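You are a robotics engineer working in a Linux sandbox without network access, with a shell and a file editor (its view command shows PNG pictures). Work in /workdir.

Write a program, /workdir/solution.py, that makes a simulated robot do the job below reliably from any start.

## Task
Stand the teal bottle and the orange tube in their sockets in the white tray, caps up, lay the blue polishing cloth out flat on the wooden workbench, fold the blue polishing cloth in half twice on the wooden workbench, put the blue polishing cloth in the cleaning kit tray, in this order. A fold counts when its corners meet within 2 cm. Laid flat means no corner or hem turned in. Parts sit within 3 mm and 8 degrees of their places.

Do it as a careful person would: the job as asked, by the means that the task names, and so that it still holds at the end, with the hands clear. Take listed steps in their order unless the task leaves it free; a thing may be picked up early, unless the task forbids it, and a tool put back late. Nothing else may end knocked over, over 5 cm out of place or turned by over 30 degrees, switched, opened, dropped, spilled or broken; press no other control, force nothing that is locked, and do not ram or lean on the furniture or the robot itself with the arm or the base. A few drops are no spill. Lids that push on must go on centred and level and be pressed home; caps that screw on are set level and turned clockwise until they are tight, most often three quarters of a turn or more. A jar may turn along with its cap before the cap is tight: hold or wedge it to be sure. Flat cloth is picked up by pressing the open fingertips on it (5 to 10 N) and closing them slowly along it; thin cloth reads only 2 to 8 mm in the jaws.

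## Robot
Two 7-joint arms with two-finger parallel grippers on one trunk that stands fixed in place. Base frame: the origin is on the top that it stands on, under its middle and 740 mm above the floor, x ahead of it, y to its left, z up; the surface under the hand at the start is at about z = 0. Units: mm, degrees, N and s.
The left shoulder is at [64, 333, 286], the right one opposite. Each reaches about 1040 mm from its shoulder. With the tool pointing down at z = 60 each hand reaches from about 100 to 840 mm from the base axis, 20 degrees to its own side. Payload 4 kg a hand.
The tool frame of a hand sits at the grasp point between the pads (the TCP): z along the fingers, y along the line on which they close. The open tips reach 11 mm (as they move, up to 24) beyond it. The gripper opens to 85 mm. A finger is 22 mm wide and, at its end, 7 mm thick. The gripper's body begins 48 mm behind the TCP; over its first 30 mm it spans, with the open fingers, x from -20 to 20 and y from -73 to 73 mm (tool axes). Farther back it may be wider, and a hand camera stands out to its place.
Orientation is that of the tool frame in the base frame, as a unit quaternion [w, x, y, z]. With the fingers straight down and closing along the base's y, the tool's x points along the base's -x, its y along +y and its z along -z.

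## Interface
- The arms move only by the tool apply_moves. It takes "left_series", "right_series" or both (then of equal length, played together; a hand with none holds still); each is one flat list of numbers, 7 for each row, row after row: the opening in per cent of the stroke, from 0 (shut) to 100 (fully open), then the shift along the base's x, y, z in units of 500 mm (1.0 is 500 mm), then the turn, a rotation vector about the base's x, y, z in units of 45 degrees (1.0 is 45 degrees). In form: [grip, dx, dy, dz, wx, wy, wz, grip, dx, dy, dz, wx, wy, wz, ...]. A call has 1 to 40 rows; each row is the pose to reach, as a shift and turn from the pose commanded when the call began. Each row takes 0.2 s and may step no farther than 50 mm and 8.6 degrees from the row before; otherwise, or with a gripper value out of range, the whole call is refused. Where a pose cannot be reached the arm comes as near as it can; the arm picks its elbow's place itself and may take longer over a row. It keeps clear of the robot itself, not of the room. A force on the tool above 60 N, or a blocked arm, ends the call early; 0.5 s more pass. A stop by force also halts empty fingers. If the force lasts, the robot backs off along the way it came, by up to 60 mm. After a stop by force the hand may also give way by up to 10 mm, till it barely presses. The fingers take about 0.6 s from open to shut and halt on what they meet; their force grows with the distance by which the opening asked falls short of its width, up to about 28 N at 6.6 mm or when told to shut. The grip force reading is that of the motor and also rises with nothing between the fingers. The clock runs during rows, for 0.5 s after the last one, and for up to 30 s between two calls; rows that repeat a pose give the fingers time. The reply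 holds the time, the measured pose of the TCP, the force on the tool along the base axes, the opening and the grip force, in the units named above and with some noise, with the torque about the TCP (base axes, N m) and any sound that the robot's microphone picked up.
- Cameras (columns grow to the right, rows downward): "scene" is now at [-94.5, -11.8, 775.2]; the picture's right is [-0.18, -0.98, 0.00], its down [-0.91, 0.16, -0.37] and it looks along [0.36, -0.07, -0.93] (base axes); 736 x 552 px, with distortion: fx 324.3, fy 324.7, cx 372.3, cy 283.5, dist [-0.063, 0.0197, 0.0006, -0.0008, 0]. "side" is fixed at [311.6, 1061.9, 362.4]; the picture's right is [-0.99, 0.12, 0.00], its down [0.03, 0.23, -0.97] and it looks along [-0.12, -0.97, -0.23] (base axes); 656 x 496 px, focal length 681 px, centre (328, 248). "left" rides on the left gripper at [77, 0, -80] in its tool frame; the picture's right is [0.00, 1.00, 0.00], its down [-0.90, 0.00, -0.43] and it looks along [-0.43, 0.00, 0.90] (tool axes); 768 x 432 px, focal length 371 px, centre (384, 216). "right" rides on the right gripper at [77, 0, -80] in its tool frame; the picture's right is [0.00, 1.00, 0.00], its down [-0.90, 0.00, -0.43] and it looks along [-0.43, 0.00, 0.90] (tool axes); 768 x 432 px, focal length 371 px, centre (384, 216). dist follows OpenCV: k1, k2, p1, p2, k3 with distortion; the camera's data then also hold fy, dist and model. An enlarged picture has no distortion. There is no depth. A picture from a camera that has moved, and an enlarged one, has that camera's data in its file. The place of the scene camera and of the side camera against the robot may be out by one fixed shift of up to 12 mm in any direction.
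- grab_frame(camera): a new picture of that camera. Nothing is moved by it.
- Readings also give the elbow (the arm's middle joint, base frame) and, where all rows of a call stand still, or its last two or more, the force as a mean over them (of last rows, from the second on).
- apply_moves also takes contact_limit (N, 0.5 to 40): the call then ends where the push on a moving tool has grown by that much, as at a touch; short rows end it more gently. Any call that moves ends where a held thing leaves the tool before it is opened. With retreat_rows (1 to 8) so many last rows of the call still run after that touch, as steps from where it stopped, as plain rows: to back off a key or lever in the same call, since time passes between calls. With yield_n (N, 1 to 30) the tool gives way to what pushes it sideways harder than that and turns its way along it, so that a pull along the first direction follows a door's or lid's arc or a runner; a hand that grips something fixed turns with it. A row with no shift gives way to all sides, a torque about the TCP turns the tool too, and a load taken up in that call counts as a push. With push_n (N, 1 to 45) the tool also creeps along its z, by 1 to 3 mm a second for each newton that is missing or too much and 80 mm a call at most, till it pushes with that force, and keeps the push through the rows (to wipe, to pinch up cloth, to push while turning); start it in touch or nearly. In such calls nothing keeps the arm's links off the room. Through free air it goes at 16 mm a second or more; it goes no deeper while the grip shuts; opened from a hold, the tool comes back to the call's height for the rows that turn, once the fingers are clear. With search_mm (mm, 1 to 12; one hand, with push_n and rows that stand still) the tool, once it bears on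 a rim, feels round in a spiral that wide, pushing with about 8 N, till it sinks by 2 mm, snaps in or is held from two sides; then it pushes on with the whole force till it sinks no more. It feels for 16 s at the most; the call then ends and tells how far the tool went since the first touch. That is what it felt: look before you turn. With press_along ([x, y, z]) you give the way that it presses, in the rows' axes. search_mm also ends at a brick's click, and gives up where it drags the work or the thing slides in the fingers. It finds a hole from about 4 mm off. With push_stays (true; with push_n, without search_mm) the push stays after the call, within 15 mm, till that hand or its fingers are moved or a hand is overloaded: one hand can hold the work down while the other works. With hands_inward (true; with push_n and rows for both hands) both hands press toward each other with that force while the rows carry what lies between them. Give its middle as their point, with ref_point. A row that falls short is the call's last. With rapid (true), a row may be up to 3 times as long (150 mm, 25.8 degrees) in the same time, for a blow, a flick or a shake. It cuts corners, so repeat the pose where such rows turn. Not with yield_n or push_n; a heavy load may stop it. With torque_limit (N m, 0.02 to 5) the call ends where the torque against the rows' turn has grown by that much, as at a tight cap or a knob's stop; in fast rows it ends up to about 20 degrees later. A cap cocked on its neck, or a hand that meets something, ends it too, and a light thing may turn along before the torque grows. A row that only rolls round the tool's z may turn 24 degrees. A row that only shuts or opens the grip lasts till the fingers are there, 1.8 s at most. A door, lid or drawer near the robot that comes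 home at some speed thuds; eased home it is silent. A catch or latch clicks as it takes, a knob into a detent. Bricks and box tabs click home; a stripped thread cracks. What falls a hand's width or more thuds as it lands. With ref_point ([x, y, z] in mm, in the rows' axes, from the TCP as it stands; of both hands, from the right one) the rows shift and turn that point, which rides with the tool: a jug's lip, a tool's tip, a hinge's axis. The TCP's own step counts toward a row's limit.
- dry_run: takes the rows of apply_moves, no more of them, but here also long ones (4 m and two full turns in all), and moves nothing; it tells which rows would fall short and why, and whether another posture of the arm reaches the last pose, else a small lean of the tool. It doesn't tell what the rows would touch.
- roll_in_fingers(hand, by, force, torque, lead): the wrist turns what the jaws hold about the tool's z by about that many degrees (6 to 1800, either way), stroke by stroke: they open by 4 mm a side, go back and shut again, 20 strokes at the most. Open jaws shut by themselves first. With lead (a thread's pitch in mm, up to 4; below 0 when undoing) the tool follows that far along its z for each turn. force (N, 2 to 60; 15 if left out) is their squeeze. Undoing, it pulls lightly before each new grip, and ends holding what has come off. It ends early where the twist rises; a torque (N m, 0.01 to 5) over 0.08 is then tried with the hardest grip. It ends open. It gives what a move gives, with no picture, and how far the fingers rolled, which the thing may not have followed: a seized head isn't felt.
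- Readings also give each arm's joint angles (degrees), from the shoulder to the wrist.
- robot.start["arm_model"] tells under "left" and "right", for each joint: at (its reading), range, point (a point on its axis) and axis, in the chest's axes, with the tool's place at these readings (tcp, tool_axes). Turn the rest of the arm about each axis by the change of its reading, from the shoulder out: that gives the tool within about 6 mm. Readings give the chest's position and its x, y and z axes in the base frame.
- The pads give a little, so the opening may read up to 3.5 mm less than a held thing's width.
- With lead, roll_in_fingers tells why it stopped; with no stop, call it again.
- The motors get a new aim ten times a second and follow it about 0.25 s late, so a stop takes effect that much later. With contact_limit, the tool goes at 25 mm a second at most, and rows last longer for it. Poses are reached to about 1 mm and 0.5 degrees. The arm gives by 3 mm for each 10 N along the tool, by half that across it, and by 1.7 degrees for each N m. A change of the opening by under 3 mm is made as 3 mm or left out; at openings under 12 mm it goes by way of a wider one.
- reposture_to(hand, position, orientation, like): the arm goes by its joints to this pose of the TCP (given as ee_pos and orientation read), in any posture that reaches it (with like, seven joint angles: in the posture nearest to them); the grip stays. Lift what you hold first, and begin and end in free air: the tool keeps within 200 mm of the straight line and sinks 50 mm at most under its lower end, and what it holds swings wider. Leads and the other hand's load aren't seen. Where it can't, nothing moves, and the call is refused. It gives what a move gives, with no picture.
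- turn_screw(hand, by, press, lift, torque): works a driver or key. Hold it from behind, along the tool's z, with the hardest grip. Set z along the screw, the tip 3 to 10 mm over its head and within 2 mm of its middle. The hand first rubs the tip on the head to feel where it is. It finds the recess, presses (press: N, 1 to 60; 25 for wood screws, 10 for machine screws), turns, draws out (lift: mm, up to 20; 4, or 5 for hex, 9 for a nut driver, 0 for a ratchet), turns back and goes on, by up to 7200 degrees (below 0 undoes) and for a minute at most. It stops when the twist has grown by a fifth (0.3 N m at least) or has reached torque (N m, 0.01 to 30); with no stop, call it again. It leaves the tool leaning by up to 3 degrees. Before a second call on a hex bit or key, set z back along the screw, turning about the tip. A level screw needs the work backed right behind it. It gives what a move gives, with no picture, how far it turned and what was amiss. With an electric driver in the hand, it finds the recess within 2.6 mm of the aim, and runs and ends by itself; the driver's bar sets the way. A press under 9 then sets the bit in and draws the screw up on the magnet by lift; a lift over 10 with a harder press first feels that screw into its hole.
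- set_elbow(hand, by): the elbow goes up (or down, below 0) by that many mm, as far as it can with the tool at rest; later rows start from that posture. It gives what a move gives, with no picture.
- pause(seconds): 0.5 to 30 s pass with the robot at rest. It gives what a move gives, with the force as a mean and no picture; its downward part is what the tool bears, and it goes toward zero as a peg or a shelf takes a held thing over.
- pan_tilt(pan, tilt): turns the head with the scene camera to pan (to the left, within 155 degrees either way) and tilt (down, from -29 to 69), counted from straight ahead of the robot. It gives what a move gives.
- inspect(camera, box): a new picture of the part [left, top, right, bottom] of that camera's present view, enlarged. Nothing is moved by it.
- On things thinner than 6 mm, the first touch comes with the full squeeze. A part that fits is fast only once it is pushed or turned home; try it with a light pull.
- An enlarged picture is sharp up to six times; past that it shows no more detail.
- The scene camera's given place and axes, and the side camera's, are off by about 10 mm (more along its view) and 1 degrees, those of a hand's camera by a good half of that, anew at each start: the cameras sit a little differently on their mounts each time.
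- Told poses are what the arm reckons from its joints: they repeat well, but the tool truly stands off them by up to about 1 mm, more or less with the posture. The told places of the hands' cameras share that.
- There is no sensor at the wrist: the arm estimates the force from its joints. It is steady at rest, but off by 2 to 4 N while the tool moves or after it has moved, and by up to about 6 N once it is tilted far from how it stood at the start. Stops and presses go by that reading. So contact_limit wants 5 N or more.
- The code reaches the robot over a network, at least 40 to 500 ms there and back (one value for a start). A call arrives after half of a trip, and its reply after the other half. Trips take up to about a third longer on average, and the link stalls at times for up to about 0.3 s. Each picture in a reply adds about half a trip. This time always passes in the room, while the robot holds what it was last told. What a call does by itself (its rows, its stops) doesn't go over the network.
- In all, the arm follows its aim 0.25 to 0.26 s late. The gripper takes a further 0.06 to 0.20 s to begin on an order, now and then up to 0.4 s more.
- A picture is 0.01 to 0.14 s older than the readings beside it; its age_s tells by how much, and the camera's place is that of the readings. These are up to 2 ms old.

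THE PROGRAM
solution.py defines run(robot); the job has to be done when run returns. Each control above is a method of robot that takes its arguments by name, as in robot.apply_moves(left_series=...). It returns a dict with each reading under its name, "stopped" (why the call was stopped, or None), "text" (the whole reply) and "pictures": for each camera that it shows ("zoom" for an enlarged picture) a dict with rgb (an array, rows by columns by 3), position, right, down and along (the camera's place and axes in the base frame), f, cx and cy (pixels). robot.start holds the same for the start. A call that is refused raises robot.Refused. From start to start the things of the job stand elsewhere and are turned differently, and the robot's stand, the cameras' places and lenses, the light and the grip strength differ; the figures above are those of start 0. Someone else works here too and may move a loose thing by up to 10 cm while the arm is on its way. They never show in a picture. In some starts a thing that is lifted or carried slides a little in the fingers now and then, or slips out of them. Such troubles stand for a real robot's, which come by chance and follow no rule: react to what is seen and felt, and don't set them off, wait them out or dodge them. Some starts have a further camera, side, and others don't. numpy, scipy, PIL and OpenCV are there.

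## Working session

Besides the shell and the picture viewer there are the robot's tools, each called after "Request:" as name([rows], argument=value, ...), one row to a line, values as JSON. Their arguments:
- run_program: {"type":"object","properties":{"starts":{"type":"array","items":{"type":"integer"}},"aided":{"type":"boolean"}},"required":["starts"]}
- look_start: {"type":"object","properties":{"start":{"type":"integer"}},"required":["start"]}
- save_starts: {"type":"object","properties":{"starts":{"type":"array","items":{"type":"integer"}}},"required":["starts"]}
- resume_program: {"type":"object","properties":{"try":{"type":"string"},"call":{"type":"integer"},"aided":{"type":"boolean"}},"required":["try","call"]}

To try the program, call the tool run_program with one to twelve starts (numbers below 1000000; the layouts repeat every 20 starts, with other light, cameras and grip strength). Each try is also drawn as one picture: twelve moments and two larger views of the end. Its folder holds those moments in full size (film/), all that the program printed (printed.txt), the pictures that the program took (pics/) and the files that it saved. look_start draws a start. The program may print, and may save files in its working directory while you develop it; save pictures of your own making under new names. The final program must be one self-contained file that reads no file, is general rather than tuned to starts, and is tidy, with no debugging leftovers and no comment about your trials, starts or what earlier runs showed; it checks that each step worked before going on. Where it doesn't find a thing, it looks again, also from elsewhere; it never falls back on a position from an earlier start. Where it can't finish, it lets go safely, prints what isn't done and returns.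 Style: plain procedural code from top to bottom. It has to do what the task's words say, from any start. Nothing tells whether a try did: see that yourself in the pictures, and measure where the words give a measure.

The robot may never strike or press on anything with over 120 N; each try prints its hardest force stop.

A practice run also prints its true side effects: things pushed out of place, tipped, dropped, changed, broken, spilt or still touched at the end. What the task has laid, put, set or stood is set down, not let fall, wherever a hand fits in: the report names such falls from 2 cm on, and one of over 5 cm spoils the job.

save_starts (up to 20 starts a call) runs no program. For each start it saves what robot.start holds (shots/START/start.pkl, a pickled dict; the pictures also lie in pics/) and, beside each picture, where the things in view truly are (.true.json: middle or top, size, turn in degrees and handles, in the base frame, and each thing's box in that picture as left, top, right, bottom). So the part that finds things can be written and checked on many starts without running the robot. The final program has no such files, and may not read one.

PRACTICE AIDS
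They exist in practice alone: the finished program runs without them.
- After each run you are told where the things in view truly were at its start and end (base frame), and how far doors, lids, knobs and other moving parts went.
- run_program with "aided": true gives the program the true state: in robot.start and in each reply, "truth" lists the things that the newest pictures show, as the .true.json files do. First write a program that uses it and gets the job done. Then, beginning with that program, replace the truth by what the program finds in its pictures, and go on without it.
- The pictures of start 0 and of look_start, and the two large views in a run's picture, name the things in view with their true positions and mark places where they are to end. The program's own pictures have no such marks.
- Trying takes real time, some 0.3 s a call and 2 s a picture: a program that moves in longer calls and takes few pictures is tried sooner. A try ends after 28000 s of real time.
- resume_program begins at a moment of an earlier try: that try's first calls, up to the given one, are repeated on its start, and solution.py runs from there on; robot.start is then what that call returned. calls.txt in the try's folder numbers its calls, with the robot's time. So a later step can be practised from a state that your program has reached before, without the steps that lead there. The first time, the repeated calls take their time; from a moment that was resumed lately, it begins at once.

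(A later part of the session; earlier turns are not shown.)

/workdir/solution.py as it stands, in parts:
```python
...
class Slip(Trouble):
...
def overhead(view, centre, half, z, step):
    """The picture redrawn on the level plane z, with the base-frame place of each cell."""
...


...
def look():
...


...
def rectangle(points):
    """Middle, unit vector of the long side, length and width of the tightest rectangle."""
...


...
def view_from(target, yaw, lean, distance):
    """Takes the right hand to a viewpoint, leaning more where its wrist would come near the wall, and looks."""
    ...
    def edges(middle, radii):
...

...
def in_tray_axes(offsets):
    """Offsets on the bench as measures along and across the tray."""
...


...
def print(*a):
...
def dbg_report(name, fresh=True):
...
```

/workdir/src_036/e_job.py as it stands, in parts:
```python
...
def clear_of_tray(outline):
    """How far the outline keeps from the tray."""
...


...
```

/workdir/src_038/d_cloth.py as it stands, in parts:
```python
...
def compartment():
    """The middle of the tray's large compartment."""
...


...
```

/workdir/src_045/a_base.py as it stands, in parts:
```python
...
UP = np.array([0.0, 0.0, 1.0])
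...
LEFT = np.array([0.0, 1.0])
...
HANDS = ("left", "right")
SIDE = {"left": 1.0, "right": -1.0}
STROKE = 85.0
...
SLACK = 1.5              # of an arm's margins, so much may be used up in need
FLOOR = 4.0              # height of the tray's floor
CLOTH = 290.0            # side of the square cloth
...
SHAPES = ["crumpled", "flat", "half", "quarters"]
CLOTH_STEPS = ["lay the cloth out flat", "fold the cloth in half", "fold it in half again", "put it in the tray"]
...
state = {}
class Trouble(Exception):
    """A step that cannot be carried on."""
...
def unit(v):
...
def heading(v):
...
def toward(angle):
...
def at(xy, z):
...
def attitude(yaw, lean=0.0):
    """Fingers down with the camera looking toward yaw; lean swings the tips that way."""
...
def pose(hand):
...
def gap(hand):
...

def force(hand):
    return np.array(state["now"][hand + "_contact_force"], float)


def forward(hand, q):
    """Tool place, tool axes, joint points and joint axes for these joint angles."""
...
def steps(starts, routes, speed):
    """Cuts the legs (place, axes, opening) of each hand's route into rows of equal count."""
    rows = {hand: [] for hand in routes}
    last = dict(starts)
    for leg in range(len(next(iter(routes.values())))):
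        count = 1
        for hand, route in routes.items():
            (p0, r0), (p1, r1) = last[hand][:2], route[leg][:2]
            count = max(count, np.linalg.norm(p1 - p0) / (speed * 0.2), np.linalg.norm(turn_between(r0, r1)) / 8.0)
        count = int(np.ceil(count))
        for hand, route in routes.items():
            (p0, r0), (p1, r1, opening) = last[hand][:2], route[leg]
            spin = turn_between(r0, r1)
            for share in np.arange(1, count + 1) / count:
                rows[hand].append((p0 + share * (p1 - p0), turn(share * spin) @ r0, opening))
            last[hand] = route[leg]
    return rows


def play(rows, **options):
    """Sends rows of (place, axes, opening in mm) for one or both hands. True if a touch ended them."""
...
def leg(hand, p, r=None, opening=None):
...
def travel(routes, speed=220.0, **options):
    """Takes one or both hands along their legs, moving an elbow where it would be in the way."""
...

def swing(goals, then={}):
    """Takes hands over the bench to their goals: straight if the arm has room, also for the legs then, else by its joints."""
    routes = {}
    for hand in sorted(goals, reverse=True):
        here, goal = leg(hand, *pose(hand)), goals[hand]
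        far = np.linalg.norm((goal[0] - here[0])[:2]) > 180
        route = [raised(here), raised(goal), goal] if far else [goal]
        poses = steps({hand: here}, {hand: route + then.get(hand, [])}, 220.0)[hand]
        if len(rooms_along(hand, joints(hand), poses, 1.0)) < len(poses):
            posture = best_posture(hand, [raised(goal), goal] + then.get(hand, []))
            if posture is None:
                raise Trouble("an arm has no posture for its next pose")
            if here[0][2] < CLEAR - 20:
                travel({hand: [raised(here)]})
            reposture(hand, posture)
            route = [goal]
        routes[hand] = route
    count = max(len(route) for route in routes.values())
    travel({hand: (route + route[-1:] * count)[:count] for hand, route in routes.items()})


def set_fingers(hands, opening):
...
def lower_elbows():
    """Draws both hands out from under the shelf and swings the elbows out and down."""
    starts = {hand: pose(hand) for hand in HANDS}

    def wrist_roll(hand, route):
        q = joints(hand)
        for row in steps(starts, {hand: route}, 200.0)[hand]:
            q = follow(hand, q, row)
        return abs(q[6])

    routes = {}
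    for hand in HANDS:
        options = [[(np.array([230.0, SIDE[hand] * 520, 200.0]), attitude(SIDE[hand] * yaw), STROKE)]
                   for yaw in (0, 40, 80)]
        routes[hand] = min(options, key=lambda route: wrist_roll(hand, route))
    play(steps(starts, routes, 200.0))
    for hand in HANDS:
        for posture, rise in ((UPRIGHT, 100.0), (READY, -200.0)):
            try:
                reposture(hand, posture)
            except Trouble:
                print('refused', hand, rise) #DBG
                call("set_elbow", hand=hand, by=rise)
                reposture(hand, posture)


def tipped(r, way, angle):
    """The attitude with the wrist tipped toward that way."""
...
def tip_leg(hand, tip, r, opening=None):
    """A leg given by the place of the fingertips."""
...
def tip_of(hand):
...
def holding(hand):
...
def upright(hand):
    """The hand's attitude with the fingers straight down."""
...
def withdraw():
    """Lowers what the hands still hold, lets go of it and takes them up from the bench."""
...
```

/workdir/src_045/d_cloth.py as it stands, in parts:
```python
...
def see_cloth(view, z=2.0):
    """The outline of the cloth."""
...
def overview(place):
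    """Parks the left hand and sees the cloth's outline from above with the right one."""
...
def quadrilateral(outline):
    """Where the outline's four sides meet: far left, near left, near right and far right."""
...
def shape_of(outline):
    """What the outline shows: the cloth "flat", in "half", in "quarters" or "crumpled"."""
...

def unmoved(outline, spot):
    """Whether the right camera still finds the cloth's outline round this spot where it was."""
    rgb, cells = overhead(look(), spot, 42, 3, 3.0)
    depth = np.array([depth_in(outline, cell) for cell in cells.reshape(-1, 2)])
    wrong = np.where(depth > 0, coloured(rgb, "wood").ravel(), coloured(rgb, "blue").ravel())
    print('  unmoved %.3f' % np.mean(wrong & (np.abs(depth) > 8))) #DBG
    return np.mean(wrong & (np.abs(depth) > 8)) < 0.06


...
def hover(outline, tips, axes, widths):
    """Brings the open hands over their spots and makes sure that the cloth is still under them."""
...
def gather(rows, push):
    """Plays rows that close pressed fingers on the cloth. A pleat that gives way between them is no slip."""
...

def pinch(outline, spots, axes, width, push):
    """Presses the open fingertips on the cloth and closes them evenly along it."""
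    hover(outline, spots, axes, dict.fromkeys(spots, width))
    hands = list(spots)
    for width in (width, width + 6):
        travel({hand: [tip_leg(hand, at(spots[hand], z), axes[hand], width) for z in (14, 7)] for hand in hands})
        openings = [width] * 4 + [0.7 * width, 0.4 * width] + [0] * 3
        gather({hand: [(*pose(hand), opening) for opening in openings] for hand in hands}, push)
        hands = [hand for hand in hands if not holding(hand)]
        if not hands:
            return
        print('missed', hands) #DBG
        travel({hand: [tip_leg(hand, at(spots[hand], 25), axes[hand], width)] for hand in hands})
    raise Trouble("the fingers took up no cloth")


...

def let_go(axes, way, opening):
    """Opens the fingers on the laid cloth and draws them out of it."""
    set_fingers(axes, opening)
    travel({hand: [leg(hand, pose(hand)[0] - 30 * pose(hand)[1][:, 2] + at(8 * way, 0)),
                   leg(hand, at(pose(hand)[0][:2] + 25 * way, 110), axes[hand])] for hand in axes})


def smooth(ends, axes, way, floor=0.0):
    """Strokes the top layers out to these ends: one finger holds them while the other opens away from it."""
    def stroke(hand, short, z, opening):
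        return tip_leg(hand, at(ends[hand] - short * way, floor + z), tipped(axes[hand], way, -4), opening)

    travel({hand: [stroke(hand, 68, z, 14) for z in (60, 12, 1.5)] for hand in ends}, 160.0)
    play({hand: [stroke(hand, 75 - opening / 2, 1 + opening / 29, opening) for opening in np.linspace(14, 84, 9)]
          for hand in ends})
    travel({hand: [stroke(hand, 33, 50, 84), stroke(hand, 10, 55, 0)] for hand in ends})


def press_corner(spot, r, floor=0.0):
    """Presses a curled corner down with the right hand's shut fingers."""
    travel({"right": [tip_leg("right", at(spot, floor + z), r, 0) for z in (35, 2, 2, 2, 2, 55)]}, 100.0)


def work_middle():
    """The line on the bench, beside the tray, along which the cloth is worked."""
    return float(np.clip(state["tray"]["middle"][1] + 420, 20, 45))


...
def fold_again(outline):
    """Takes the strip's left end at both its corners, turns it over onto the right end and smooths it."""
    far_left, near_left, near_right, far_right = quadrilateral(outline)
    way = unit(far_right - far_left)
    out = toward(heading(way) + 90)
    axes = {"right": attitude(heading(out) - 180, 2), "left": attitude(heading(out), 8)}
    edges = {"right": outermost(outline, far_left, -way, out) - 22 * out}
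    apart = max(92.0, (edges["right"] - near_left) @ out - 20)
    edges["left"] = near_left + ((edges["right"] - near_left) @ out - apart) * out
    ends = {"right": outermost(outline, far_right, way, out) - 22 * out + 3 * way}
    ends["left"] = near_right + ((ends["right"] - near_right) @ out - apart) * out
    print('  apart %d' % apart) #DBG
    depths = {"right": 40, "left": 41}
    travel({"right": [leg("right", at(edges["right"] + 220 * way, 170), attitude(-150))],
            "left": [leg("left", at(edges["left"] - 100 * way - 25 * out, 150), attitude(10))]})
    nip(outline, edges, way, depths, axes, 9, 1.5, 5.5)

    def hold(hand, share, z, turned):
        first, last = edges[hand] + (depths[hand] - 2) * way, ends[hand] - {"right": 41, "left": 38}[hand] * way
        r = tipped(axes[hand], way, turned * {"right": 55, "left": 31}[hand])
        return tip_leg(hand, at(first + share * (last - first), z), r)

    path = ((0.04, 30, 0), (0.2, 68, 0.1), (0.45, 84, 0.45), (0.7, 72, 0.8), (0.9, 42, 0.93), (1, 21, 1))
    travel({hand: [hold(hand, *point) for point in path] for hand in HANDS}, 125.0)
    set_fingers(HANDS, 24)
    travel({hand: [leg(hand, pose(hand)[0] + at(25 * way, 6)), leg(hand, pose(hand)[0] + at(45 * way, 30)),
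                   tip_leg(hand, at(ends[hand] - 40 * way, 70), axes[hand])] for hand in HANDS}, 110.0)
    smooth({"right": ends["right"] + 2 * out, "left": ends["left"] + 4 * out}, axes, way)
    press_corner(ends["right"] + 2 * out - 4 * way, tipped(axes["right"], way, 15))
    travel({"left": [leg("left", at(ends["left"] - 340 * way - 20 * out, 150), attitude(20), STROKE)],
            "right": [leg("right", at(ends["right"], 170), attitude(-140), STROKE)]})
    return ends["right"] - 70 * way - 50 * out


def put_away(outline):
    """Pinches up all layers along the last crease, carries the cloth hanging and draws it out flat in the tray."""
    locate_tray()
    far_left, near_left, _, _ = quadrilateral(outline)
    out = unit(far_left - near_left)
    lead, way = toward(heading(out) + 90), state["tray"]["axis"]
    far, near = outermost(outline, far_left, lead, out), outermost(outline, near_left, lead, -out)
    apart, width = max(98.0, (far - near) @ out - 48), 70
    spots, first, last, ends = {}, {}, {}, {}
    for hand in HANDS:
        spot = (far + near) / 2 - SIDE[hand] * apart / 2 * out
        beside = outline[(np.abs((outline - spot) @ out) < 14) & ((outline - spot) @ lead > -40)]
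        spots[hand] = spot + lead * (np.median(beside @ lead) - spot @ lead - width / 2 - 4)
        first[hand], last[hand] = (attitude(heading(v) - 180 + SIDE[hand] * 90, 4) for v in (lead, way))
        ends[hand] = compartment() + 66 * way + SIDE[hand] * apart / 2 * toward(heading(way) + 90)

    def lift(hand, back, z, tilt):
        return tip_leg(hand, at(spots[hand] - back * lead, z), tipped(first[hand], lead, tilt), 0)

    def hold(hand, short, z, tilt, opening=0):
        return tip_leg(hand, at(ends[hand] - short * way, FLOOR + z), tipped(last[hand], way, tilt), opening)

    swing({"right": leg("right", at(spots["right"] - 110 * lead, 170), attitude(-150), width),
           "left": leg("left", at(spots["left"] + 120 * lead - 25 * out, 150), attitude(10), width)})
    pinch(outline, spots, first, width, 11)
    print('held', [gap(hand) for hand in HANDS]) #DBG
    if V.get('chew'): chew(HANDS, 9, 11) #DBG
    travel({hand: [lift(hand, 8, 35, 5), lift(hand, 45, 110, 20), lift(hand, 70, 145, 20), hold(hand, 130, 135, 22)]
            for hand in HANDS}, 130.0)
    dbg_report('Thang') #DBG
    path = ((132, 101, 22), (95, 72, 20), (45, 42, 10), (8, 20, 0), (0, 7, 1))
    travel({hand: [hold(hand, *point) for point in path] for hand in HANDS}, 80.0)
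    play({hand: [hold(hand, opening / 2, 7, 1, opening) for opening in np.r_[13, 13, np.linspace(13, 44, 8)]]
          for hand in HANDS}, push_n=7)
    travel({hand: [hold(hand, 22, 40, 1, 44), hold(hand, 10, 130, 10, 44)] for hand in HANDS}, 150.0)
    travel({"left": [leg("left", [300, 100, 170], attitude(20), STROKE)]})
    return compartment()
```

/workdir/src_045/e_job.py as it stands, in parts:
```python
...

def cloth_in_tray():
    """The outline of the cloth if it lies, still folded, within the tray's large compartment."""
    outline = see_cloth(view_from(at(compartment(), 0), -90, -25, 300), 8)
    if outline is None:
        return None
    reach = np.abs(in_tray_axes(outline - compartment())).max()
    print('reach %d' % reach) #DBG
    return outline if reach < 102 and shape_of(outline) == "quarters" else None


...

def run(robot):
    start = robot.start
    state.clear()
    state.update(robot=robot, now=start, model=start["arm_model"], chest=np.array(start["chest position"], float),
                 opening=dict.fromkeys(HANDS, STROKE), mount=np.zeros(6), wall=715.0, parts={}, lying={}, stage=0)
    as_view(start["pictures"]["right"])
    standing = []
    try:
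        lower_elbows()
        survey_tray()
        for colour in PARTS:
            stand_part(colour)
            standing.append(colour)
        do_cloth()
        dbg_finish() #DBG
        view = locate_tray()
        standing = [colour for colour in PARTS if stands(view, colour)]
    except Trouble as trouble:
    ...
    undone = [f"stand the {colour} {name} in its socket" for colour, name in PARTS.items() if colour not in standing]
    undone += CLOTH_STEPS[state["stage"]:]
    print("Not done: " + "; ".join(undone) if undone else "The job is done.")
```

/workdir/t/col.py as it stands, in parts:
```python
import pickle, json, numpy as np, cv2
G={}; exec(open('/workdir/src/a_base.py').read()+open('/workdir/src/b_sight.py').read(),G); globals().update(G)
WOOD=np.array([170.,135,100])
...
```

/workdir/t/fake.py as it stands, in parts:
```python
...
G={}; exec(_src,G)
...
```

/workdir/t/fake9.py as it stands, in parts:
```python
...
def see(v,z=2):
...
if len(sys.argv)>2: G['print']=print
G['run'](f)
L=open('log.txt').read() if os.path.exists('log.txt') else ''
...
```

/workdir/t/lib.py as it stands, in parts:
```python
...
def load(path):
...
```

```bash
cd /workdir; python3 - <<'EOF'
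import re
p='src/d_cloth.py'; s=open(p).read()
def rep(a,b):
    global s
    assert s.count(a)==1,(s.count(a),a)
    s=s.replace(a,b)
def between(a,b,new):
    global s
    i=s.index(a); j=s.index(b,i) if b else len(s)
    s=s[:i]+new+s[j:]

rep('''def unmoved(outline, spot):''','''def rucked(outline):
    """Whether a shadow on the folded cloth shows a layer that lies turned back."""
    shade = cv2.GaussianBlur(overhead(look(), rectangle(outline)[0], 45, 5, 1.0)[0][..., 2], (0, 0), 1.5)
    print('ruck %.2f' % (np.percentile(shade, 1) / np.median(shade))) #DBG
    return np.percentile(shade, 1) < 0.65 * np.median(shade)


def unmoved(outline, spot):''')

between('def pinch(outline','def let_go(','''def bite(hands, width, push):
    """Presses the open fingertips on the cloth and closes them evenly along it."""
    shares = (1, 1, 1, 1, 0.7, 0.4, 0, 0, 0)
    gather({hand: [(*pose(hand), share * width) for share in shares] for hand in hands}, push)


def pinch(outline, spots, axes, width, push):
    """Takes up the cloth at these spots, with a wider bite where the first one comes up empty."""
    hover(outline, spots, axes, dict.fromkeys(spots, width))
    hands = list(spots)
    for width in (width, width + 6):
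        travel({hand: [tip_leg(hand, at(spots[hand], z), axes[hand], width) for z in (14, 7)] for hand in hands})
        bite(hands, width, push)
        hands = [hand for hand in hands if not holding(hand)]
        if not hands:
            return
        print('missed', hands) #DBG
        travel({hand: [tip_leg(hand, at(spots[hand], 25), axes[hand], width)] for hand in hands})
    raise Trouble("the fingers took up no cloth")


def wedged(hands, thickness):
    """The hands whose pads are kept apart by cloth caught crosswise, so that lower layers are not clamped."""
    print('held', [gap(hand) for hand in hands]) #DBG
    return [hand for hand in hands if gap(hand) > thickness]


def bites_of(hands):
    return {hand: (tip_of(hand)[:2], pose(hand)[1]) for hand in hands}


def work_round(bites, way, stops):
    """Takes the fingertips round their bites through stops of shift along the way, height, tilt and opening."""
    travel({hand: [tip_leg(hand, at(spot + shift * way, z), tipped(r, way, tilt), opening)
                   for shift, z, tilt, opening in stops] for hand, (spot, r) in bites.items()})


def bite_again(hands):
    """Opens and shuts the fingers on the spot."""
    gather({hand: [tip_leg(hand, tip_of(hand), pose(hand)[1], opening) for opening in (20, 20, 20, 0, 0, 0)]
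            for hand in hands}, 4.5)


def bite_deeper(hands, way):
    """Gathers more cloth, from the side that lies that way, into the pleats."""
    work_round(bites_of(hands), way, [(0, 2, 0, 18)] * 2 + [(0, 12, 0, 18)] + [(10, z, 0, 34) for z in (12, 12, 6)])
    bite(hands, 34, 11)


def bite_aslant(hands, way, tilt):
    """Shuts the tilted fingers on the pleats, which turns crosswise cloth upright, and takes them at their foot again."""
    bites = bites_of(hands)
    work_round(bites, way, [(0, 2, 0, 22)] * 2 + [(0, 11, tilt, 22)])
    set_fingers(hands, 0)
    work_round(bites, way, [(0, 9, 0, 0), (0, 9, 0, 20), (0, 9, 0, 20), (0, 4, 0, 20)])
    bite(hands, 20, 9)


def check_bites():
    if not all(holding(hand) for hand in HANDS):
        raise Trouble("the fingers took up no cloth")


def nip(outline, edges, inward, depths, axes):
    """Takes up both layers at an edge: one finger stays on the cloth, the other rolls in from the bare bench."""
    def place(hand, opening):
        r = tipped(axes[hand], -inward, np.degrees(np.arctan2(1.5, max(opening, 14) + 7)))
        outward = unit(np.cross(r[:, 2], np.cross(at(-inward, 0), r[:, 2])))
        return at(edges[hand] + depths[hand] * inward, 0) + outward * opening / 2, r

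    widths = {hand: depths[hand] + 8.5 for hand in edges}
    first = {hand: place(hand, widths[hand]) for hand in edges}
    hover(outline, {hand: first[hand][0] for hand in edges}, {hand: first[hand][1] for hand in edges}, widths)
    travel({hand: [tip_leg(hand, first[hand][0] + 9.75 * UP, first[hand][1])] for hand in edges})
    asked = [1, 1, 1, 1, 0.8, 0.6, 0.4, 0.24, 0, 0, 0]
    reached = [1, 1, 1, 0.8, 0.6, 0.4, 0.24, 0.1, 0.1, 0.1, 0.1]
    rows = {hand: [] for hand in edges}
    for hand in edges:
        origin = pose(hand)[0] + 14 * first[hand][1][:, 2] - first[hand][0]
        for share, lagging in zip(asked, reached):
            tip, r = place(hand, lagging * widths[hand])
            rows[hand].append((origin + tip - 14 * r[:, 2], r, share * widths[hand]))
    gather(rows, 9)
    for _ in range(3):
        if wedged(HANDS, 5.5):
            bite_again(wedged(HANDS, 5.5))
    for tilt in (33, -33, 33, -33):
        if wedged(["right"], 5.5):
            bite_aslant(["right"], inward, tilt)
    check_bites()


''')
rep('def smooth(ends, axes, way, floor=0.0):','def smooth(ends, axes, way):')
rep('at(ends[hand] - short * way, floor + z), tipped(axes[hand], way, -4)','at(ends[hand] - short * way, z), tipped(axes[hand], way, -4)')
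between('def press_corner','def work_middle','''def facing(out):
    """Attitudes for both hands close together, the right one farther out, with their cameras on the outer sides."""
    return {"right": attitude(heading(out) - 180, 2), "left": attitude(heading(out), 8)}


def finish_fold(ends, way):
    """Smooths the second fold, presses its curled corners down and takes the hands away."""
    out = toward(heading(way) + 90)
    smooth({"right": ends["right"] + 2 * out, "left": ends["left"] + 4 * out}, facing(out), way)
    corner, r = ends["right"] + 2 * out - 4 * way, tipped(facing(out)["right"], way, 15)
    travel({"right": [tip_leg("right", at(corner, z), r, 0) for z in (35, 2, 2, 2, 2, 55)]}, 100.0)
    travel({"left": [leg("left", at(ends["left"] - 340 * way - 20 * out, 150), attitude(20), STROKE)],
            "right": [leg("right", at(ends["right"], 170), attitude(-140), STROKE)]})
    return ends["right"] - 70 * way - 50 * out


def close_in(spots, way, opening):
    """Brings the hands in from both sides toward their spots on the folded cloth; its open end lies that way."""
    out = toward(heading(way) + 90)
    swing({"right": leg("right", at(spots["right"] + 110 * way, 170), attitude(-150), opening),
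           "left": leg("left", at(spots["left"] - 120 * way - 25 * out, 150), attitude(10), opening)})


''')
rep('''    axes = {"right": attitude(heading(out) - 180, 2), "left": attitude(heading(out), 8)}
    edges''','''    axes = facing(out)
    edges''')
rep('nip(outline, edges, way, depths, axes, 9, 1.5, 5.5)','nip(outline, edges, way, depths, axes)')
rep('{"right": 41, "left": 38}','{"right": 43, "left": 38}')
between('''    smooth({"right": ends["right"] + 2 * out, "left": ends["left"] + 4 * out}, axes, way)''','def put_away','''    return finish_fold(ends, way)


def stroke_out(outline):
    """Strokes a layer that lies turned back on the folded cloth out to the open end."""
    far_left, _, _, far_right = quadrilateral(outline)
    way = unit(far_right - far_left)
    out = toward(heading(way) + 90)
    ends = {"right": far_right - 30 * out, "left": far_right - 127 * out}
    close_in({hand: ends[hand] - 110 * way for hand in HANDS}, way, 14)
    smooth({hand: ends[hand] - 60 * way for hand in HANDS}, facing(out), way)
    return finish_fold(ends, way)


''')
rep('compartment() + 66 * way','compartment() + 57 * way')
between('''    swing({"right": leg("right", at(spots["right"] - 110 * lead''','''    travel({hand: [lift(hand, 8, 35, 5)''','''    def stroke(short, z, openings):
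        play({hand: [hold(hand, short + opening / 2, z, 1, opening) for opening in openings] for hand in HANDS}, push_n=7)

    close_in(spots, -lead, width)
    pinch(outline, spots, first, width, 11)
    bite_deeper(wedged(["left"], 9) + ["right"], -lead)
    for tilt in (33, -33):
        if wedged(HANDS, 9):
            bite_aslant(wedged(HANDS, 9), lead, tilt)
    check_bites()
''')
between('''    play({hand: [hold(hand, opening / 2, 7, 1, opening) for opening in np.r_[13''',None,'''    stroke(0, 7, np.r_[13, 13, np.linspace(13, 44, 8)])
    travel({hand: [hold(hand, 22, 40, 1, 44)] + [hold(hand, 32, z, 1, 44) for z in (40, 36, 8)] for hand in HANDS}, 120.0)
    stroke(10, 8, np.r_[44, 44, 44, np.linspace(44, STROKE, 6)])
    travel({hand: [hold(hand, 52, 40, 3, STROKE), hold(hand, 20, 130, 10, STROKE)] for hand in HANDS}, 150.0)
    travel({"left": [leg("left", [300, 100, 170], attitude(20), STROKE)]})
    return compartment()


def slide_in(shift):
    """Slides the cloth in the tray by that much under the right hand's fingertips."""
    r = attitude(heading(state["tray"]["axis"]) + 90, 4)

    def hold(share, z):
        return tip_leg("right", at(compartment() + (share - 0.5) * shift, FLOOR + z), r, 40)

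    swing({"right": hold(0, 130)}, {"right": [hold(0, 8), hold(1, 8)]})
    travel({"right": [hold(0, 36), hold(0, 8)]}, 120.0)
    play({"right": [hold(share, 8) for share in np.r_[0, 0, np.linspace(0, 1, 8), 1]]}, push_n=7)
    travel({"right": [hold(1, 130)]}, 150.0)
''')
open(p,'w').write(s)

p='src/e_job.py'; s=open(p).read()
between('def cloth_in_tray','def run(','''def settle_cloth():
    """Whether the cloth lies folded within the tray's large compartment; it is slid off a wall that it rides up."""
    for tries_left in (2, 1, 0):
        outline = see_cloth(view_from(at(compartment(), 0), -90, -25, 300), 8)
        if outline is None:
            break
        print('reach %d' % np.abs(in_tray_axes(outline - compartment())).max()) #DBG
        if np.abs(in_tray_axes(outline - compartment())).max() < 102:
            return shape_of(outline) == "quarters"
        shift = compartment() - rectangle(outline)[0]
        if not tries_left or np.linalg.norm(shift) > 80:
            break
        slide_in(shift)
    return False


def do_cloth():
    """Takes the cloth on from shape to shape; from the start again where a step has not given its shape."""
    actions = [spread, fold_once, fold_again, put_away]
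    place, strokes = np.array([380.0, work_middle()]), 0
    for _ in range(12):
        outline = overview(place)
        if clear_of_tray(outline) < 10:
            break
        seen = SHAPES.index(shape_of(outline))
        if _: dbg_report(SHAPES[min(state["stage"] + 1, 3)], False) #DBG
        stage = state["stage"] = seen if seen <= state["stage"] + 1 else 0
        action = actions[stage]
        if action is put_away:
            state["rucked"] = rucked(outline)
            if state["rucked"] and strokes < 3:
                action, strokes = stroke_out, strokes + 1
        try:
            place = action(outline)
        except Trouble as trouble:
            print(f"While trying to {CLOTH_STEPS[stage]}: {trouble}")
            withdraw()
            place = rectangle(outline)[0]
        if action is put_away and settle_cloth():
            state["stage"] += 1
            return
    raise Trouble("the cloth is not lying folded in the tray")


''')
rep('''wall=715.0, parts={}, lying={}, stage=0)''','''wall=715.0, parts={}, lying={},
                 stage=0, rucked=False)''')
rep('''    undone += CLOTH_STEPS[state["stage"]:]''','''    undone += ["turn out a layer of the folded cloth"] * int(state["rucked"]) + CLOTH_STEPS[state["stage"]:]''')
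open(p,'w').write(s)

p='src/a_base.py'; s=open(p).read()
rep('''    for leg in range(len(next(iter(routes.values())))):''','''    for i in range(len(next(iter(routes.values())))):''')
s=s.replace('route[leg]','route[i]')
rep('def swing(goals, then={}):','def swing(goals, then=None):')
rep('''    routes = {}
    for hand in sorted(goals, reverse=True):''','''    routes, then = {}, then or {}
    for hand in sorted(goals, reverse=True):''')
open(p,'w').write(s)
EOF
cat > final.py <<'EOF'
import glob,re,ast
head='''"""Stands the bottle and the tube in their sockets, spreads and folds the cloth and lays it in the tray.

Everything is found with the right hand's camera. Lengths are in mm, angles in degrees and forces in N.
"""
'''
parts=[]
for f in sorted(glob.glob('/workdir/src/[a-e]_*.py')):
    parts.append(''.join(l for l in open(f) if '#DBG' not in l).strip('\n'))
s=head+'\n\n\n'.join(parts)+'\n'
ast.parse(s); open('/workdir/solution.py','w').write(s)
print(len(s.splitlines()),'lines; longest',max(map(len,s.splitlines())))
t=ast.parse(s)
for n in t.body:
    names=[n.name] if isinstance(n,(ast.FunctionDef,ast.ClassDef)) else [x.id for x in getattr(n,'targets',[]) if isinstance(x,ast.Name)]
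    for k in names:
        if len(re.findall(r'\b'+k+r'\b',s))<2 and k!='run': print('unused',k)
import builtins,symtable
top={x.get_name() for x in symtable.symtable(s,'s','exec').get_symbols() if x.is_assigned() or x.is_imported() or x.is_namespace()}
def walk(tb):
    for x in tb.get_symbols():
        if x.is_global() and x.is_referenced() and x.get_name() not in top and not hasattr(builtins,x.get_name()): print('undefined',x.get_name(),tb.get_name())
    for c in tb.get_children(): walk(c)
walk(symtable.symtable(s,'s','exec'))
EOF
python3 final.py; awk 'length>120{print FILENAME": "FNR": "length}' solution.py; cat t/fake.py | head -30
```

```text
1397 lines; longest 126
unused force
solution.py: 174: 121
solution.py: 321: 126
solution.py: 422: 124
solution.py: 495: 124
solution.py: 691: 126
solution.py: 818: 123
solution.py: 929: 122
solution.py: 1087: 122
solution.py: 1215: 122
solution.py: 1227: 124
solution.py: 1297: 122
solution.py: 1311: 122
"""kinematics-only stand-in robot: checks postures of solution.py offline"""
import sys,pickle,numpy as np
from scipy.spatial.transform import Rotation
import os
_src=open('/workdir/solution.py').read()
for _a,_b in eval(os.environ.get('SUBS','[]')): assert _a in _src,_a; _src=_src.replace(_a,_b)
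G={}; exec(_src,G)
class Fake:
    class Refused(Exception): pass
    def __init__(s,k,truths):
        s.start=pickle.load(open(f'/workdir/shots/{k}/start.pkl','rb')); s.now=dict(s.start); s.truths=truths; s.t=0
    def setq(s,h,q):
        p,r,P,A=G['forward'](h,q); x,y,z,w=Rotation.from_matrix(r).as_quat()
        s.now.update({h+'_joint angles':q,h+'_ee_pos':p,h+'_orientation':[w,x,y,z],h+'_elbow':P[3]})
    def rep(s,dt): s.t+=dt; s.now['time']=s.t; s.now['stopped']=None; s.now['text']=''; return dict(s.now)
    def apply_moves(s,**kw):
        for h in G['HANDS']:
            if h+'_series' in kw:
                rows=np.array(kw[h+'_series']).reshape(-1,7); p,r=G['pose'](h); q=G['joints'](h)
                last=np.zeros(7)
                for x in rows:
                    assert np.linalg.norm(x[1:4]-last[1:4])*500<=50 and np.linalg.norm(G['turn_between'](G['turn'](last[4:]*45),G['turn'](x[4:]*45)))<=8.6,'step'
                    last=x; q=G['follow'](h,q,(p+x[1:4]*500,G['turn'](x[4:]*45)@r))
                    if s.t>20: s.worst=min(getattr(s,'worst',(99,)),(round(G['room'](h,q),1),h,round(s.t)))
                s.setq(h,q); s.now[h+'_finger_gap']=max(2.3,rows[-1,0]*.85)
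        return s.rep(len(rows)*.2+.8)
    def set_elbow(s,hand,by): s.setq(hand,G['swung'](hand,G['joints'](hand),by)); return s.rep(2)
    def reposture_to(s,hand,like,**k): s.setq(hand,np.array(like)); return s.rep(4)
    def inspect(s,**k): return {}
    def pause(s,seconds): return s.rep(seconds)
```

```bash
cd /workdir; python3 - <<'EOF'
p='src/a_base.py'; s=open(p).read()
a='''def force(hand):
    return np.array(state["now"][hand + "_contact_force"], float)


'''
assert a in s; open(p,'w').write(s.replace(a,''))
s=open('t/fake9.py').read()
s=s.replace("G['run'](f)","""MODE=os.environ.get('M','')
_g=G['gap']
if 'w' in MODE: G['gap']=lambda h: 10.5 if stage[0] in (2,3) and st['opening'][h]==0 and (h=='right' or 'l' in MODE) else _g(h)
G['rucked']=lambda o:'r' in MODE
if 'o' in MODE:
    n=[0]
    def see2(v,z=2):
        o=see(v,z)
        if stage[0]==4 and n[0]<1: n[0]+=1; return o+[10,-45]
        return o
    G['see_cloth']=see2
G['run'](f)""")
open('t/fake11.py','w').write(s)
EOF
python3 final.py; cd /tmp; rm -f log.txt; for m in "" wlro; do for k in 41 43 57 77; do echo "$k $m: $(M=$m python3 /workdir/t/fake11.py $k 2>&1 | tr '\n' '|' | cut -c1-400)"; done; done
```

```text
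1393 lines; longest 126
41 : == teal 57|== orange 89|== spread 26|== fold_once 22|== fold_again 35|== put_away 46|The job is done.|END 254 (np.float64(0.6), 'right', 91) rep 0 elbows 0 troubles 0 short 0|
43 : == teal 57|== orange 89|== spread 28|== fold_once 22|== fold_again 35|== put_away 46|The job is done.|END 258 (np.float64(0.7), 'right', 178) rep 0 elbows 0 troubles 0 short 0|
57 : == teal 57|== orange 89|== spread 26|== fold_once 22|== fold_again 35|== put_away 51|The job is done.|END 263 (np.float64(-10.7), 'left', 245) rep 0 elbows 0 troubles 0 short 0|
77 : == teal 57|== orange 89|== spread 26|== fold_once 22|== fold_again 35|== put_away 49|The job is done.|END 261 (np.float64(-11.7), 'left', 243) rep 0 elbows 0 troubles 0 short 0|
41 wlro: == teal 57|== orange 89|== spread 26|== fold_once 22|While trying to fold it in half again: an arm has no way to its next pose|The right hand could not rise: an arm has no way to its next pose|While trying to fold it in half again: an arm has no way to its next pose|The right hand could not rise: an arm has no way to its next pose|Stopping here: an arm has no way to its next pose|The right hand co
43 wlro: == teal 57|== orange 89|== spread 28|== fold_once 22|While trying to fold it in half again: an arm has no way to its next pose|The right hand could not rise: an arm has no way to its next pose|While trying to fold it in half again: an arm has no way to its next pose|The right hand could not rise: an arm has no way to its next pose|While trying to fold it in half again: an arm has no way to its nex
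57 wlro: == teal 57|== orange 89|== spread 26|== fold_once 22|While trying to fold it in half again: an arm fell short of its pose|While trying to fold it in half again: an arm fell short of its pose|While trying to fold it in half again: an arm fell short of its pose|While trying to fold it in half again: an arm fell short of its pose|While trying to fold it in half again: an arm fell short of its pose|Wh
77 wlro: == teal 57|== orange 89|== spread 26|== fold_once 22|While trying to fold it in half again: an arm fell short of its pose|While trying to fold it in half again: an arm fell short of its pose|While trying to fold it in half again: an arm fell short of its pose|While trying to fold it in half again: an arm fell short of its pose|While trying to fold it in half again: an arm fell short of its pose|Wh
```

```bash
cd /tmp; cat > /tmp/patch.py <<'EOF'
s=open('/workdir/t/fake11.py').read()
s=s.replace("G['run'](f)","""_am=F2.apply_moves
def am(s,**kw):
    r=_am(s,**kw)
    if stage[0]==int(os.environ.get('S',9)):
        print('   t%d'%s.t,*[(h[0],np.round(G['pose'](h)[0]).astype(int).tolist(),np.round(G['joints'](h)).astype(int).tolist(),np.round(G['forward'](h,G['joints'](h))[2][[3,5]]).astype(int).tolist(),round(float(G['room'](h,G['joints'](h))),1)) for h in os.environ['HH'].split()])
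    return r
F2.apply_moves=am
G['run'](f)""")
open('/workdir/t/fake11.py','w').write(s)
EOF
python3 /tmp/patch.py; S=3 HH=left python3 /workdir/t/fake11.py 57 v 2>&1 | tail -32 | cut -c1-170; S=2 HH=right M=w python3 /workdir/t/fake11.py 41 v 2>&1 | sed -n '/fold_once/,/While/p' | cut -c1-170; python3 -c "
import pickle;s=pickle.load(open('/workdir/shots/41/start.pkl','rb'));print(s['arm_model']['left']['range'])"
```

```text
     binds right [ -79.   51. -105.  111.   33.   93.  121.] [[111.0, -648.0, 557.0], [360.0, -456.0, 551.0]]
     binds right [ -67.   50. -102.  109.   24.   79.   87.] [[171.0, -629.0, 560.0], [390.0, -404.0, 546.0]]
     binds right [ -67.   50. -102.  109.   24.   79.   87.] [[171.0, -629.0, 560.0], [390.0, -404.0, 546.0]]
     binds right [ -57.   49. -101.  112.   24.   58.   49.] [[218.0, -600.0, 567.0], [385.0, -336.0, 536.0]]
== spread 26
     binds left [-36.  50. -85. 124.  71.  68. 106.] [[312.0, 528.0, 559.0], [364.0, 244.0, 435.0]]
     binds left [-43.  50. -87. 123.  56.  68.  57.] [[287.0, 554.0, 560.0], [373.0, 274.0, 446.0]]
== fold_once 22
     binds left [  8.  50. -68. 109.  61.  60.  69.] [[377.0, 295.0, 560.0], [325.0, 21.0, 413.0]]
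== fold_again 35
   t203 ('l', [340, 215, 150], [-32, 55, -96, 124, 57, 76, 70], [[343, 521, 532], [340, 215, 459]], 5.7)
   t208 ('l', [330, 370, 180], [-63, 61, -110, 126, 55, 88, 93], [[212, 662, 496], [330, 370, 489]], 14.9)
   t217 ('l', [336, 93, 175], [-6, 68, -106, 112, 64, 95, 60], [[444, 386, 450], [336, 93, 484]], 17.6)
   t218 ('l', [336, 93, 150], [-6, 70, -103, 114, 66, 93, 59], [[450, 385, 435], [336, 93, 459]], 20.6)
   t220 ('l', [360, -27, 76], [11, 77, -92, 102, 81, 90, 67], [[463, 261, 385], [338, -27, 385]], 23.5)
   t222 ('l', [360, -27, 23], [12, 82, -87, 103, 87, 87, 65], [[470, 258, 350], [338, -27, 332]], 26.8)
   t224 ('l', [360, -27, 23], [12, 82, -87, 103, 87, 87, 65], [[470, 258, 350], [338, -27, 332]], 26.8)
   t227 ('l', [360, -27, 23], [12, 82, -87, 103, 87, 87, 65], [[470, 258, 350], [338, -27, 332]], 26.8)
     binds right [-21.  51. -79. 108.  55.  91. -77.] [[358.0, -457.0, 555.0], [424.0, -167.0, 452.0]]
   t229 ('l', [360, -27, 23], [12, 82, -87, 103, 87, 87, 65], [[470, 258, 350], [338, -27, 332]], 26.8)
     binds right [-21.  51. -79. 108.  55.  91. -77.] [[358.0, -457.0, 555.0], [424.0, -167.0, 452.0]]
   t233 ('l', [352, -112, 167], [10, 74, -102, 102, 84, 81, 65], [[460, 276, 406], [330, -6, 457]], 24.5)
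   t236 ('l', [306, -254, 165], [30, 75, -96, 83, 88, 81, 65], [[415, 138, 404], [285, -144, 453]], 25.5)
   t239 ('l', [238, -466, 161], [67, 78, -91, 25, 91, 80, 87], [[230, -44, 379], [217, -350, 447]], 19.5)
   t242 ('l', [238, -345, 35], [61, 85, -86, 39, 88, 91, 80], [[273, -30, 328], [217, -339, 344]], 22.7)
   t244 ('l', [238, -367, 33], [66, 86, -86, 28, 89, 91, 86], [[241, -48, 324], [217, -361, 342]], 22.7)
   t247 ('l', [238, -377, 34], [69, 86, -86, 21, 89, 91, 90], [[220, -57, 323], [217, -371, 343]], 16.4)
   t251 ('l', [238, -392, 23], [77, 87, -86, 3, 90, 91, 100], [[163, -77, 312], [217, -386, 331]], -2.4)
   t254 ('l', [239, -363, 145], [58, 77, -90, 44, 87, 91, 77], [[287, -9, 390], [218, -310, 449]], 23.2)
== put_away 51
The job is done.
END 263 (np.float64(-10.7), 'left', 245) rep 0 elbows 0 troubles 0 short 0
== fold_once 22
   t162 ('r', [329, -95, 110], [-7, 61, -87, 118, 65, 75, -17], [[420, -386, 496], [330, -95, 420]], 14.6)
   t167 ('r', [418, -117, 283], [-34, 78, -126, 108, 62, 83, 5], [[393, -571, 378], [418, -299, 534]], 5.3)
   t169 ('r', [463, -37, 170], [-1, 63, -86, 86, 63, 88, -53], [[431, -350, 484], [463, -37, 480]], 17.8)
   t170 ('r', [464, 168, 81], [31, 74, -71, 50, 65, 88, -78], [[412, -132, 405], [475, 176, 390]], 25.8)
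   t173 ('r', [464, 168, 30], [30, 78, -70, 53, 66, 84, -79], [[419, -131, 378], [475, 176, 339]], 30.3)
   t175 ('r', [464, 147, 31], [29, 77, -69, 55, 66, 85, -80], [[422, -139, 383], [475, 168, 339]], 28.6)
   t177 ('r', [464, 147, 30], [29, 77, -69, 55, 66, 85, -80], [[422, -139, 382], [475, 168, 339]], 28.7)
   t179 ('r', [464, 147, 30], [29, 78, -69, 55, 66, 85, -80], [[422, -139, 382], [475, 168, 339]], 28.7)
   t181 ('r', [464, 147, 30], [29, 78, -69, 55, 66, 85, -80], [[422, -139, 382], [475, 168, 338]], 28.7)
   t182 ('r', [464, 133, 32], [2, 80, -77, 90, 77, 49, -88], [[473, -325, 365], [475, -16, 303]], 43.1)
   t185 ('r', [464, 133, 32], [2, 80, -77, 90, 77, 49, -88], [[473, -325, 365], [475, -16, 303]], 43.1)
   t187 ('r', [464, 147, 28], [29, 77, -68, 55, 66, 85, -80], [[421, -138, 384], [475, 168, 337]], 29.3)
     binds right [ 55.  88. -57.   3.  68. 111. -56.] [[308.0, 10.0, 306.0], [472.0, 277.0, 313.0]]
   t189 ('r', [464, 147, 28], [29, 77, -68, 55, 66, 85, -80], [[421, -138, 384], [475, 168, 337]], 29.3)
     binds right [ 55.  88. -57.   3.  68. 111. -56.] [[308.0, 10.0, 306.0], [472.0, 277.0, 313.0]]
While trying to fold it in half again: an arm has no way to its next pose
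[[-175.0, 175.0], [-126.0, 126.0], [-175.0, 175.0], [2.0, 145.0], [-175.0, 175.0], [-117.0, 117.0], [-175.0, 175.0]]
```

```bash
cd /workdir; python3 - <<'EOF'
def rep(a,b):
    global s
    assert s.count(a)==1,(s.count(a),a)
    s=s.replace(a,b)
p='src/d_cloth.py'; s=open(p).read()
rep('''    for tilt in (33, -33, 33, -33):
        if wedged(["right"], 5.5):
            bite_aslant(["right"], inward, tilt)''','''    for tilt in (33, 25, 40):
        if wedged(["right"], 5.5):
            bite_aslant(["right"], inward, tilt)''')
rep('''    spots, first, last, ends = {}, {}, {}, {}
''','''    end = compartment() + np.clip(LEFT_REACH - compartment()[1], 57, 68) * way
    spots, first, last, ends = {}, {}, {}, {}
''')
rep('''ends[hand] = compartment() + 57 * way + SIDE''','''ends[hand] = end + SIDE''')
open(p,'w').write(s)
p='src/a_base.py'; s=open(p).read()
rep('''FLOOR = 4.0 ''','''LEFT_REACH = -336.0      # the left hand can begin a stroke this far to the right
FLOOR = 4.0 ''')
i=s.index('''    for hand in HANDS:
        try:
            p = pose(hand)[0]
            crowded''')
s=s[:i]+'''    for hand in HANDS:
        p = pose(hand)[0]
        crowded = hand == "left" and np.linalg.norm((p - pose("right")[0])[:2]) < 200
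        clear = at(p[:2] + 220 * crowded * LEFT, 190)
        for r in (pose(hand)[1], upright(hand)) if p[2] < 170 or crowded else ():
            try:
                route = [leg(hand, at(p, max(p[2], 110)), r), leg(hand, clear, r), leg(hand, clear, upright(hand))]
                travel({hand: route}, 150.0)
                break
            except Trouble as trouble:
                print(f"The {hand} hand could not rise: {trouble}")
'''
open(p,'w').write(s)
EOF
python3 final.py; cd /tmp; for m in "" wlro; do for k in 41 43 57 77; do echo "$k $m: $(M=$m python3 /workdir/t/fake11.py $k 2>&1 | tr '\n' '|' | cut -c1-400)"; done; done
```

```text
1397 lines; longest 126
41 : == teal 57|== orange 89|== spread 26|== fold_once 22|== fold_again 35|== put_away 46|The job is done.|END 254 (np.float64(0.6), 'right', 91) rep 0 elbows 0 troubles 0 short 0|
43 : == teal 57|== orange 89|== spread 28|== fold_once 22|== fold_again 35|== put_away 46|The job is done.|END 258 (np.float64(0.7), 'right', 178) rep 0 elbows 0 troubles 0 short 0|
57 : == teal 57|== orange 89|== spread 26|== fold_once 22|== fold_again 35|== put_away 51|The job is done.|END 263 (np.float64(0.9), 'right', 94) rep 0 elbows 0 troubles 0 short 0|
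77 : == teal 57|== orange 89|== spread 26|== fold_once 22|== fold_again 35|== put_away 49|The job is done.|END 260 (np.float64(0.9), 'right', 94) rep 0 elbows 0 troubles 0 short 0|
41 wlro: == teal 57|== orange 89|== spread 26|== fold_once 22|== fold_again 65|== put_away 67|Not done: turn out a layer of the folded cloth|END 394 (np.float64(0.6), 'right', 91) rep 0 elbows 0 troubles 0 short 0|
43 wlro: == teal 57|== orange 89|== spread 28|== fold_once 22|== fold_again 65|== put_away 64|Not done: turn out a layer of the folded cloth|END 398 (np.float64(0.9), 'left', 163) rep 0 elbows 0 troubles 0 short 0|
57 wlro: == teal 57|== orange 89|== spread 26|== fold_once 22|== fold_again 65|== put_away 67|Not done: turn out a layer of the folded cloth|END 401 (np.float64(0.9), 'right', 94) rep 0 elbows 0 troubles 0 short 0|
77 wlro: == teal 57|== orange 89|== spread 26|== fold_once 22|== fold_again 65|== put_away 67|Not done: turn out a layer of the folded cloth|END 401 (np.float64(0.9), 'right', 94) rep 0 elbows 0 troubles 0 short 0|
```

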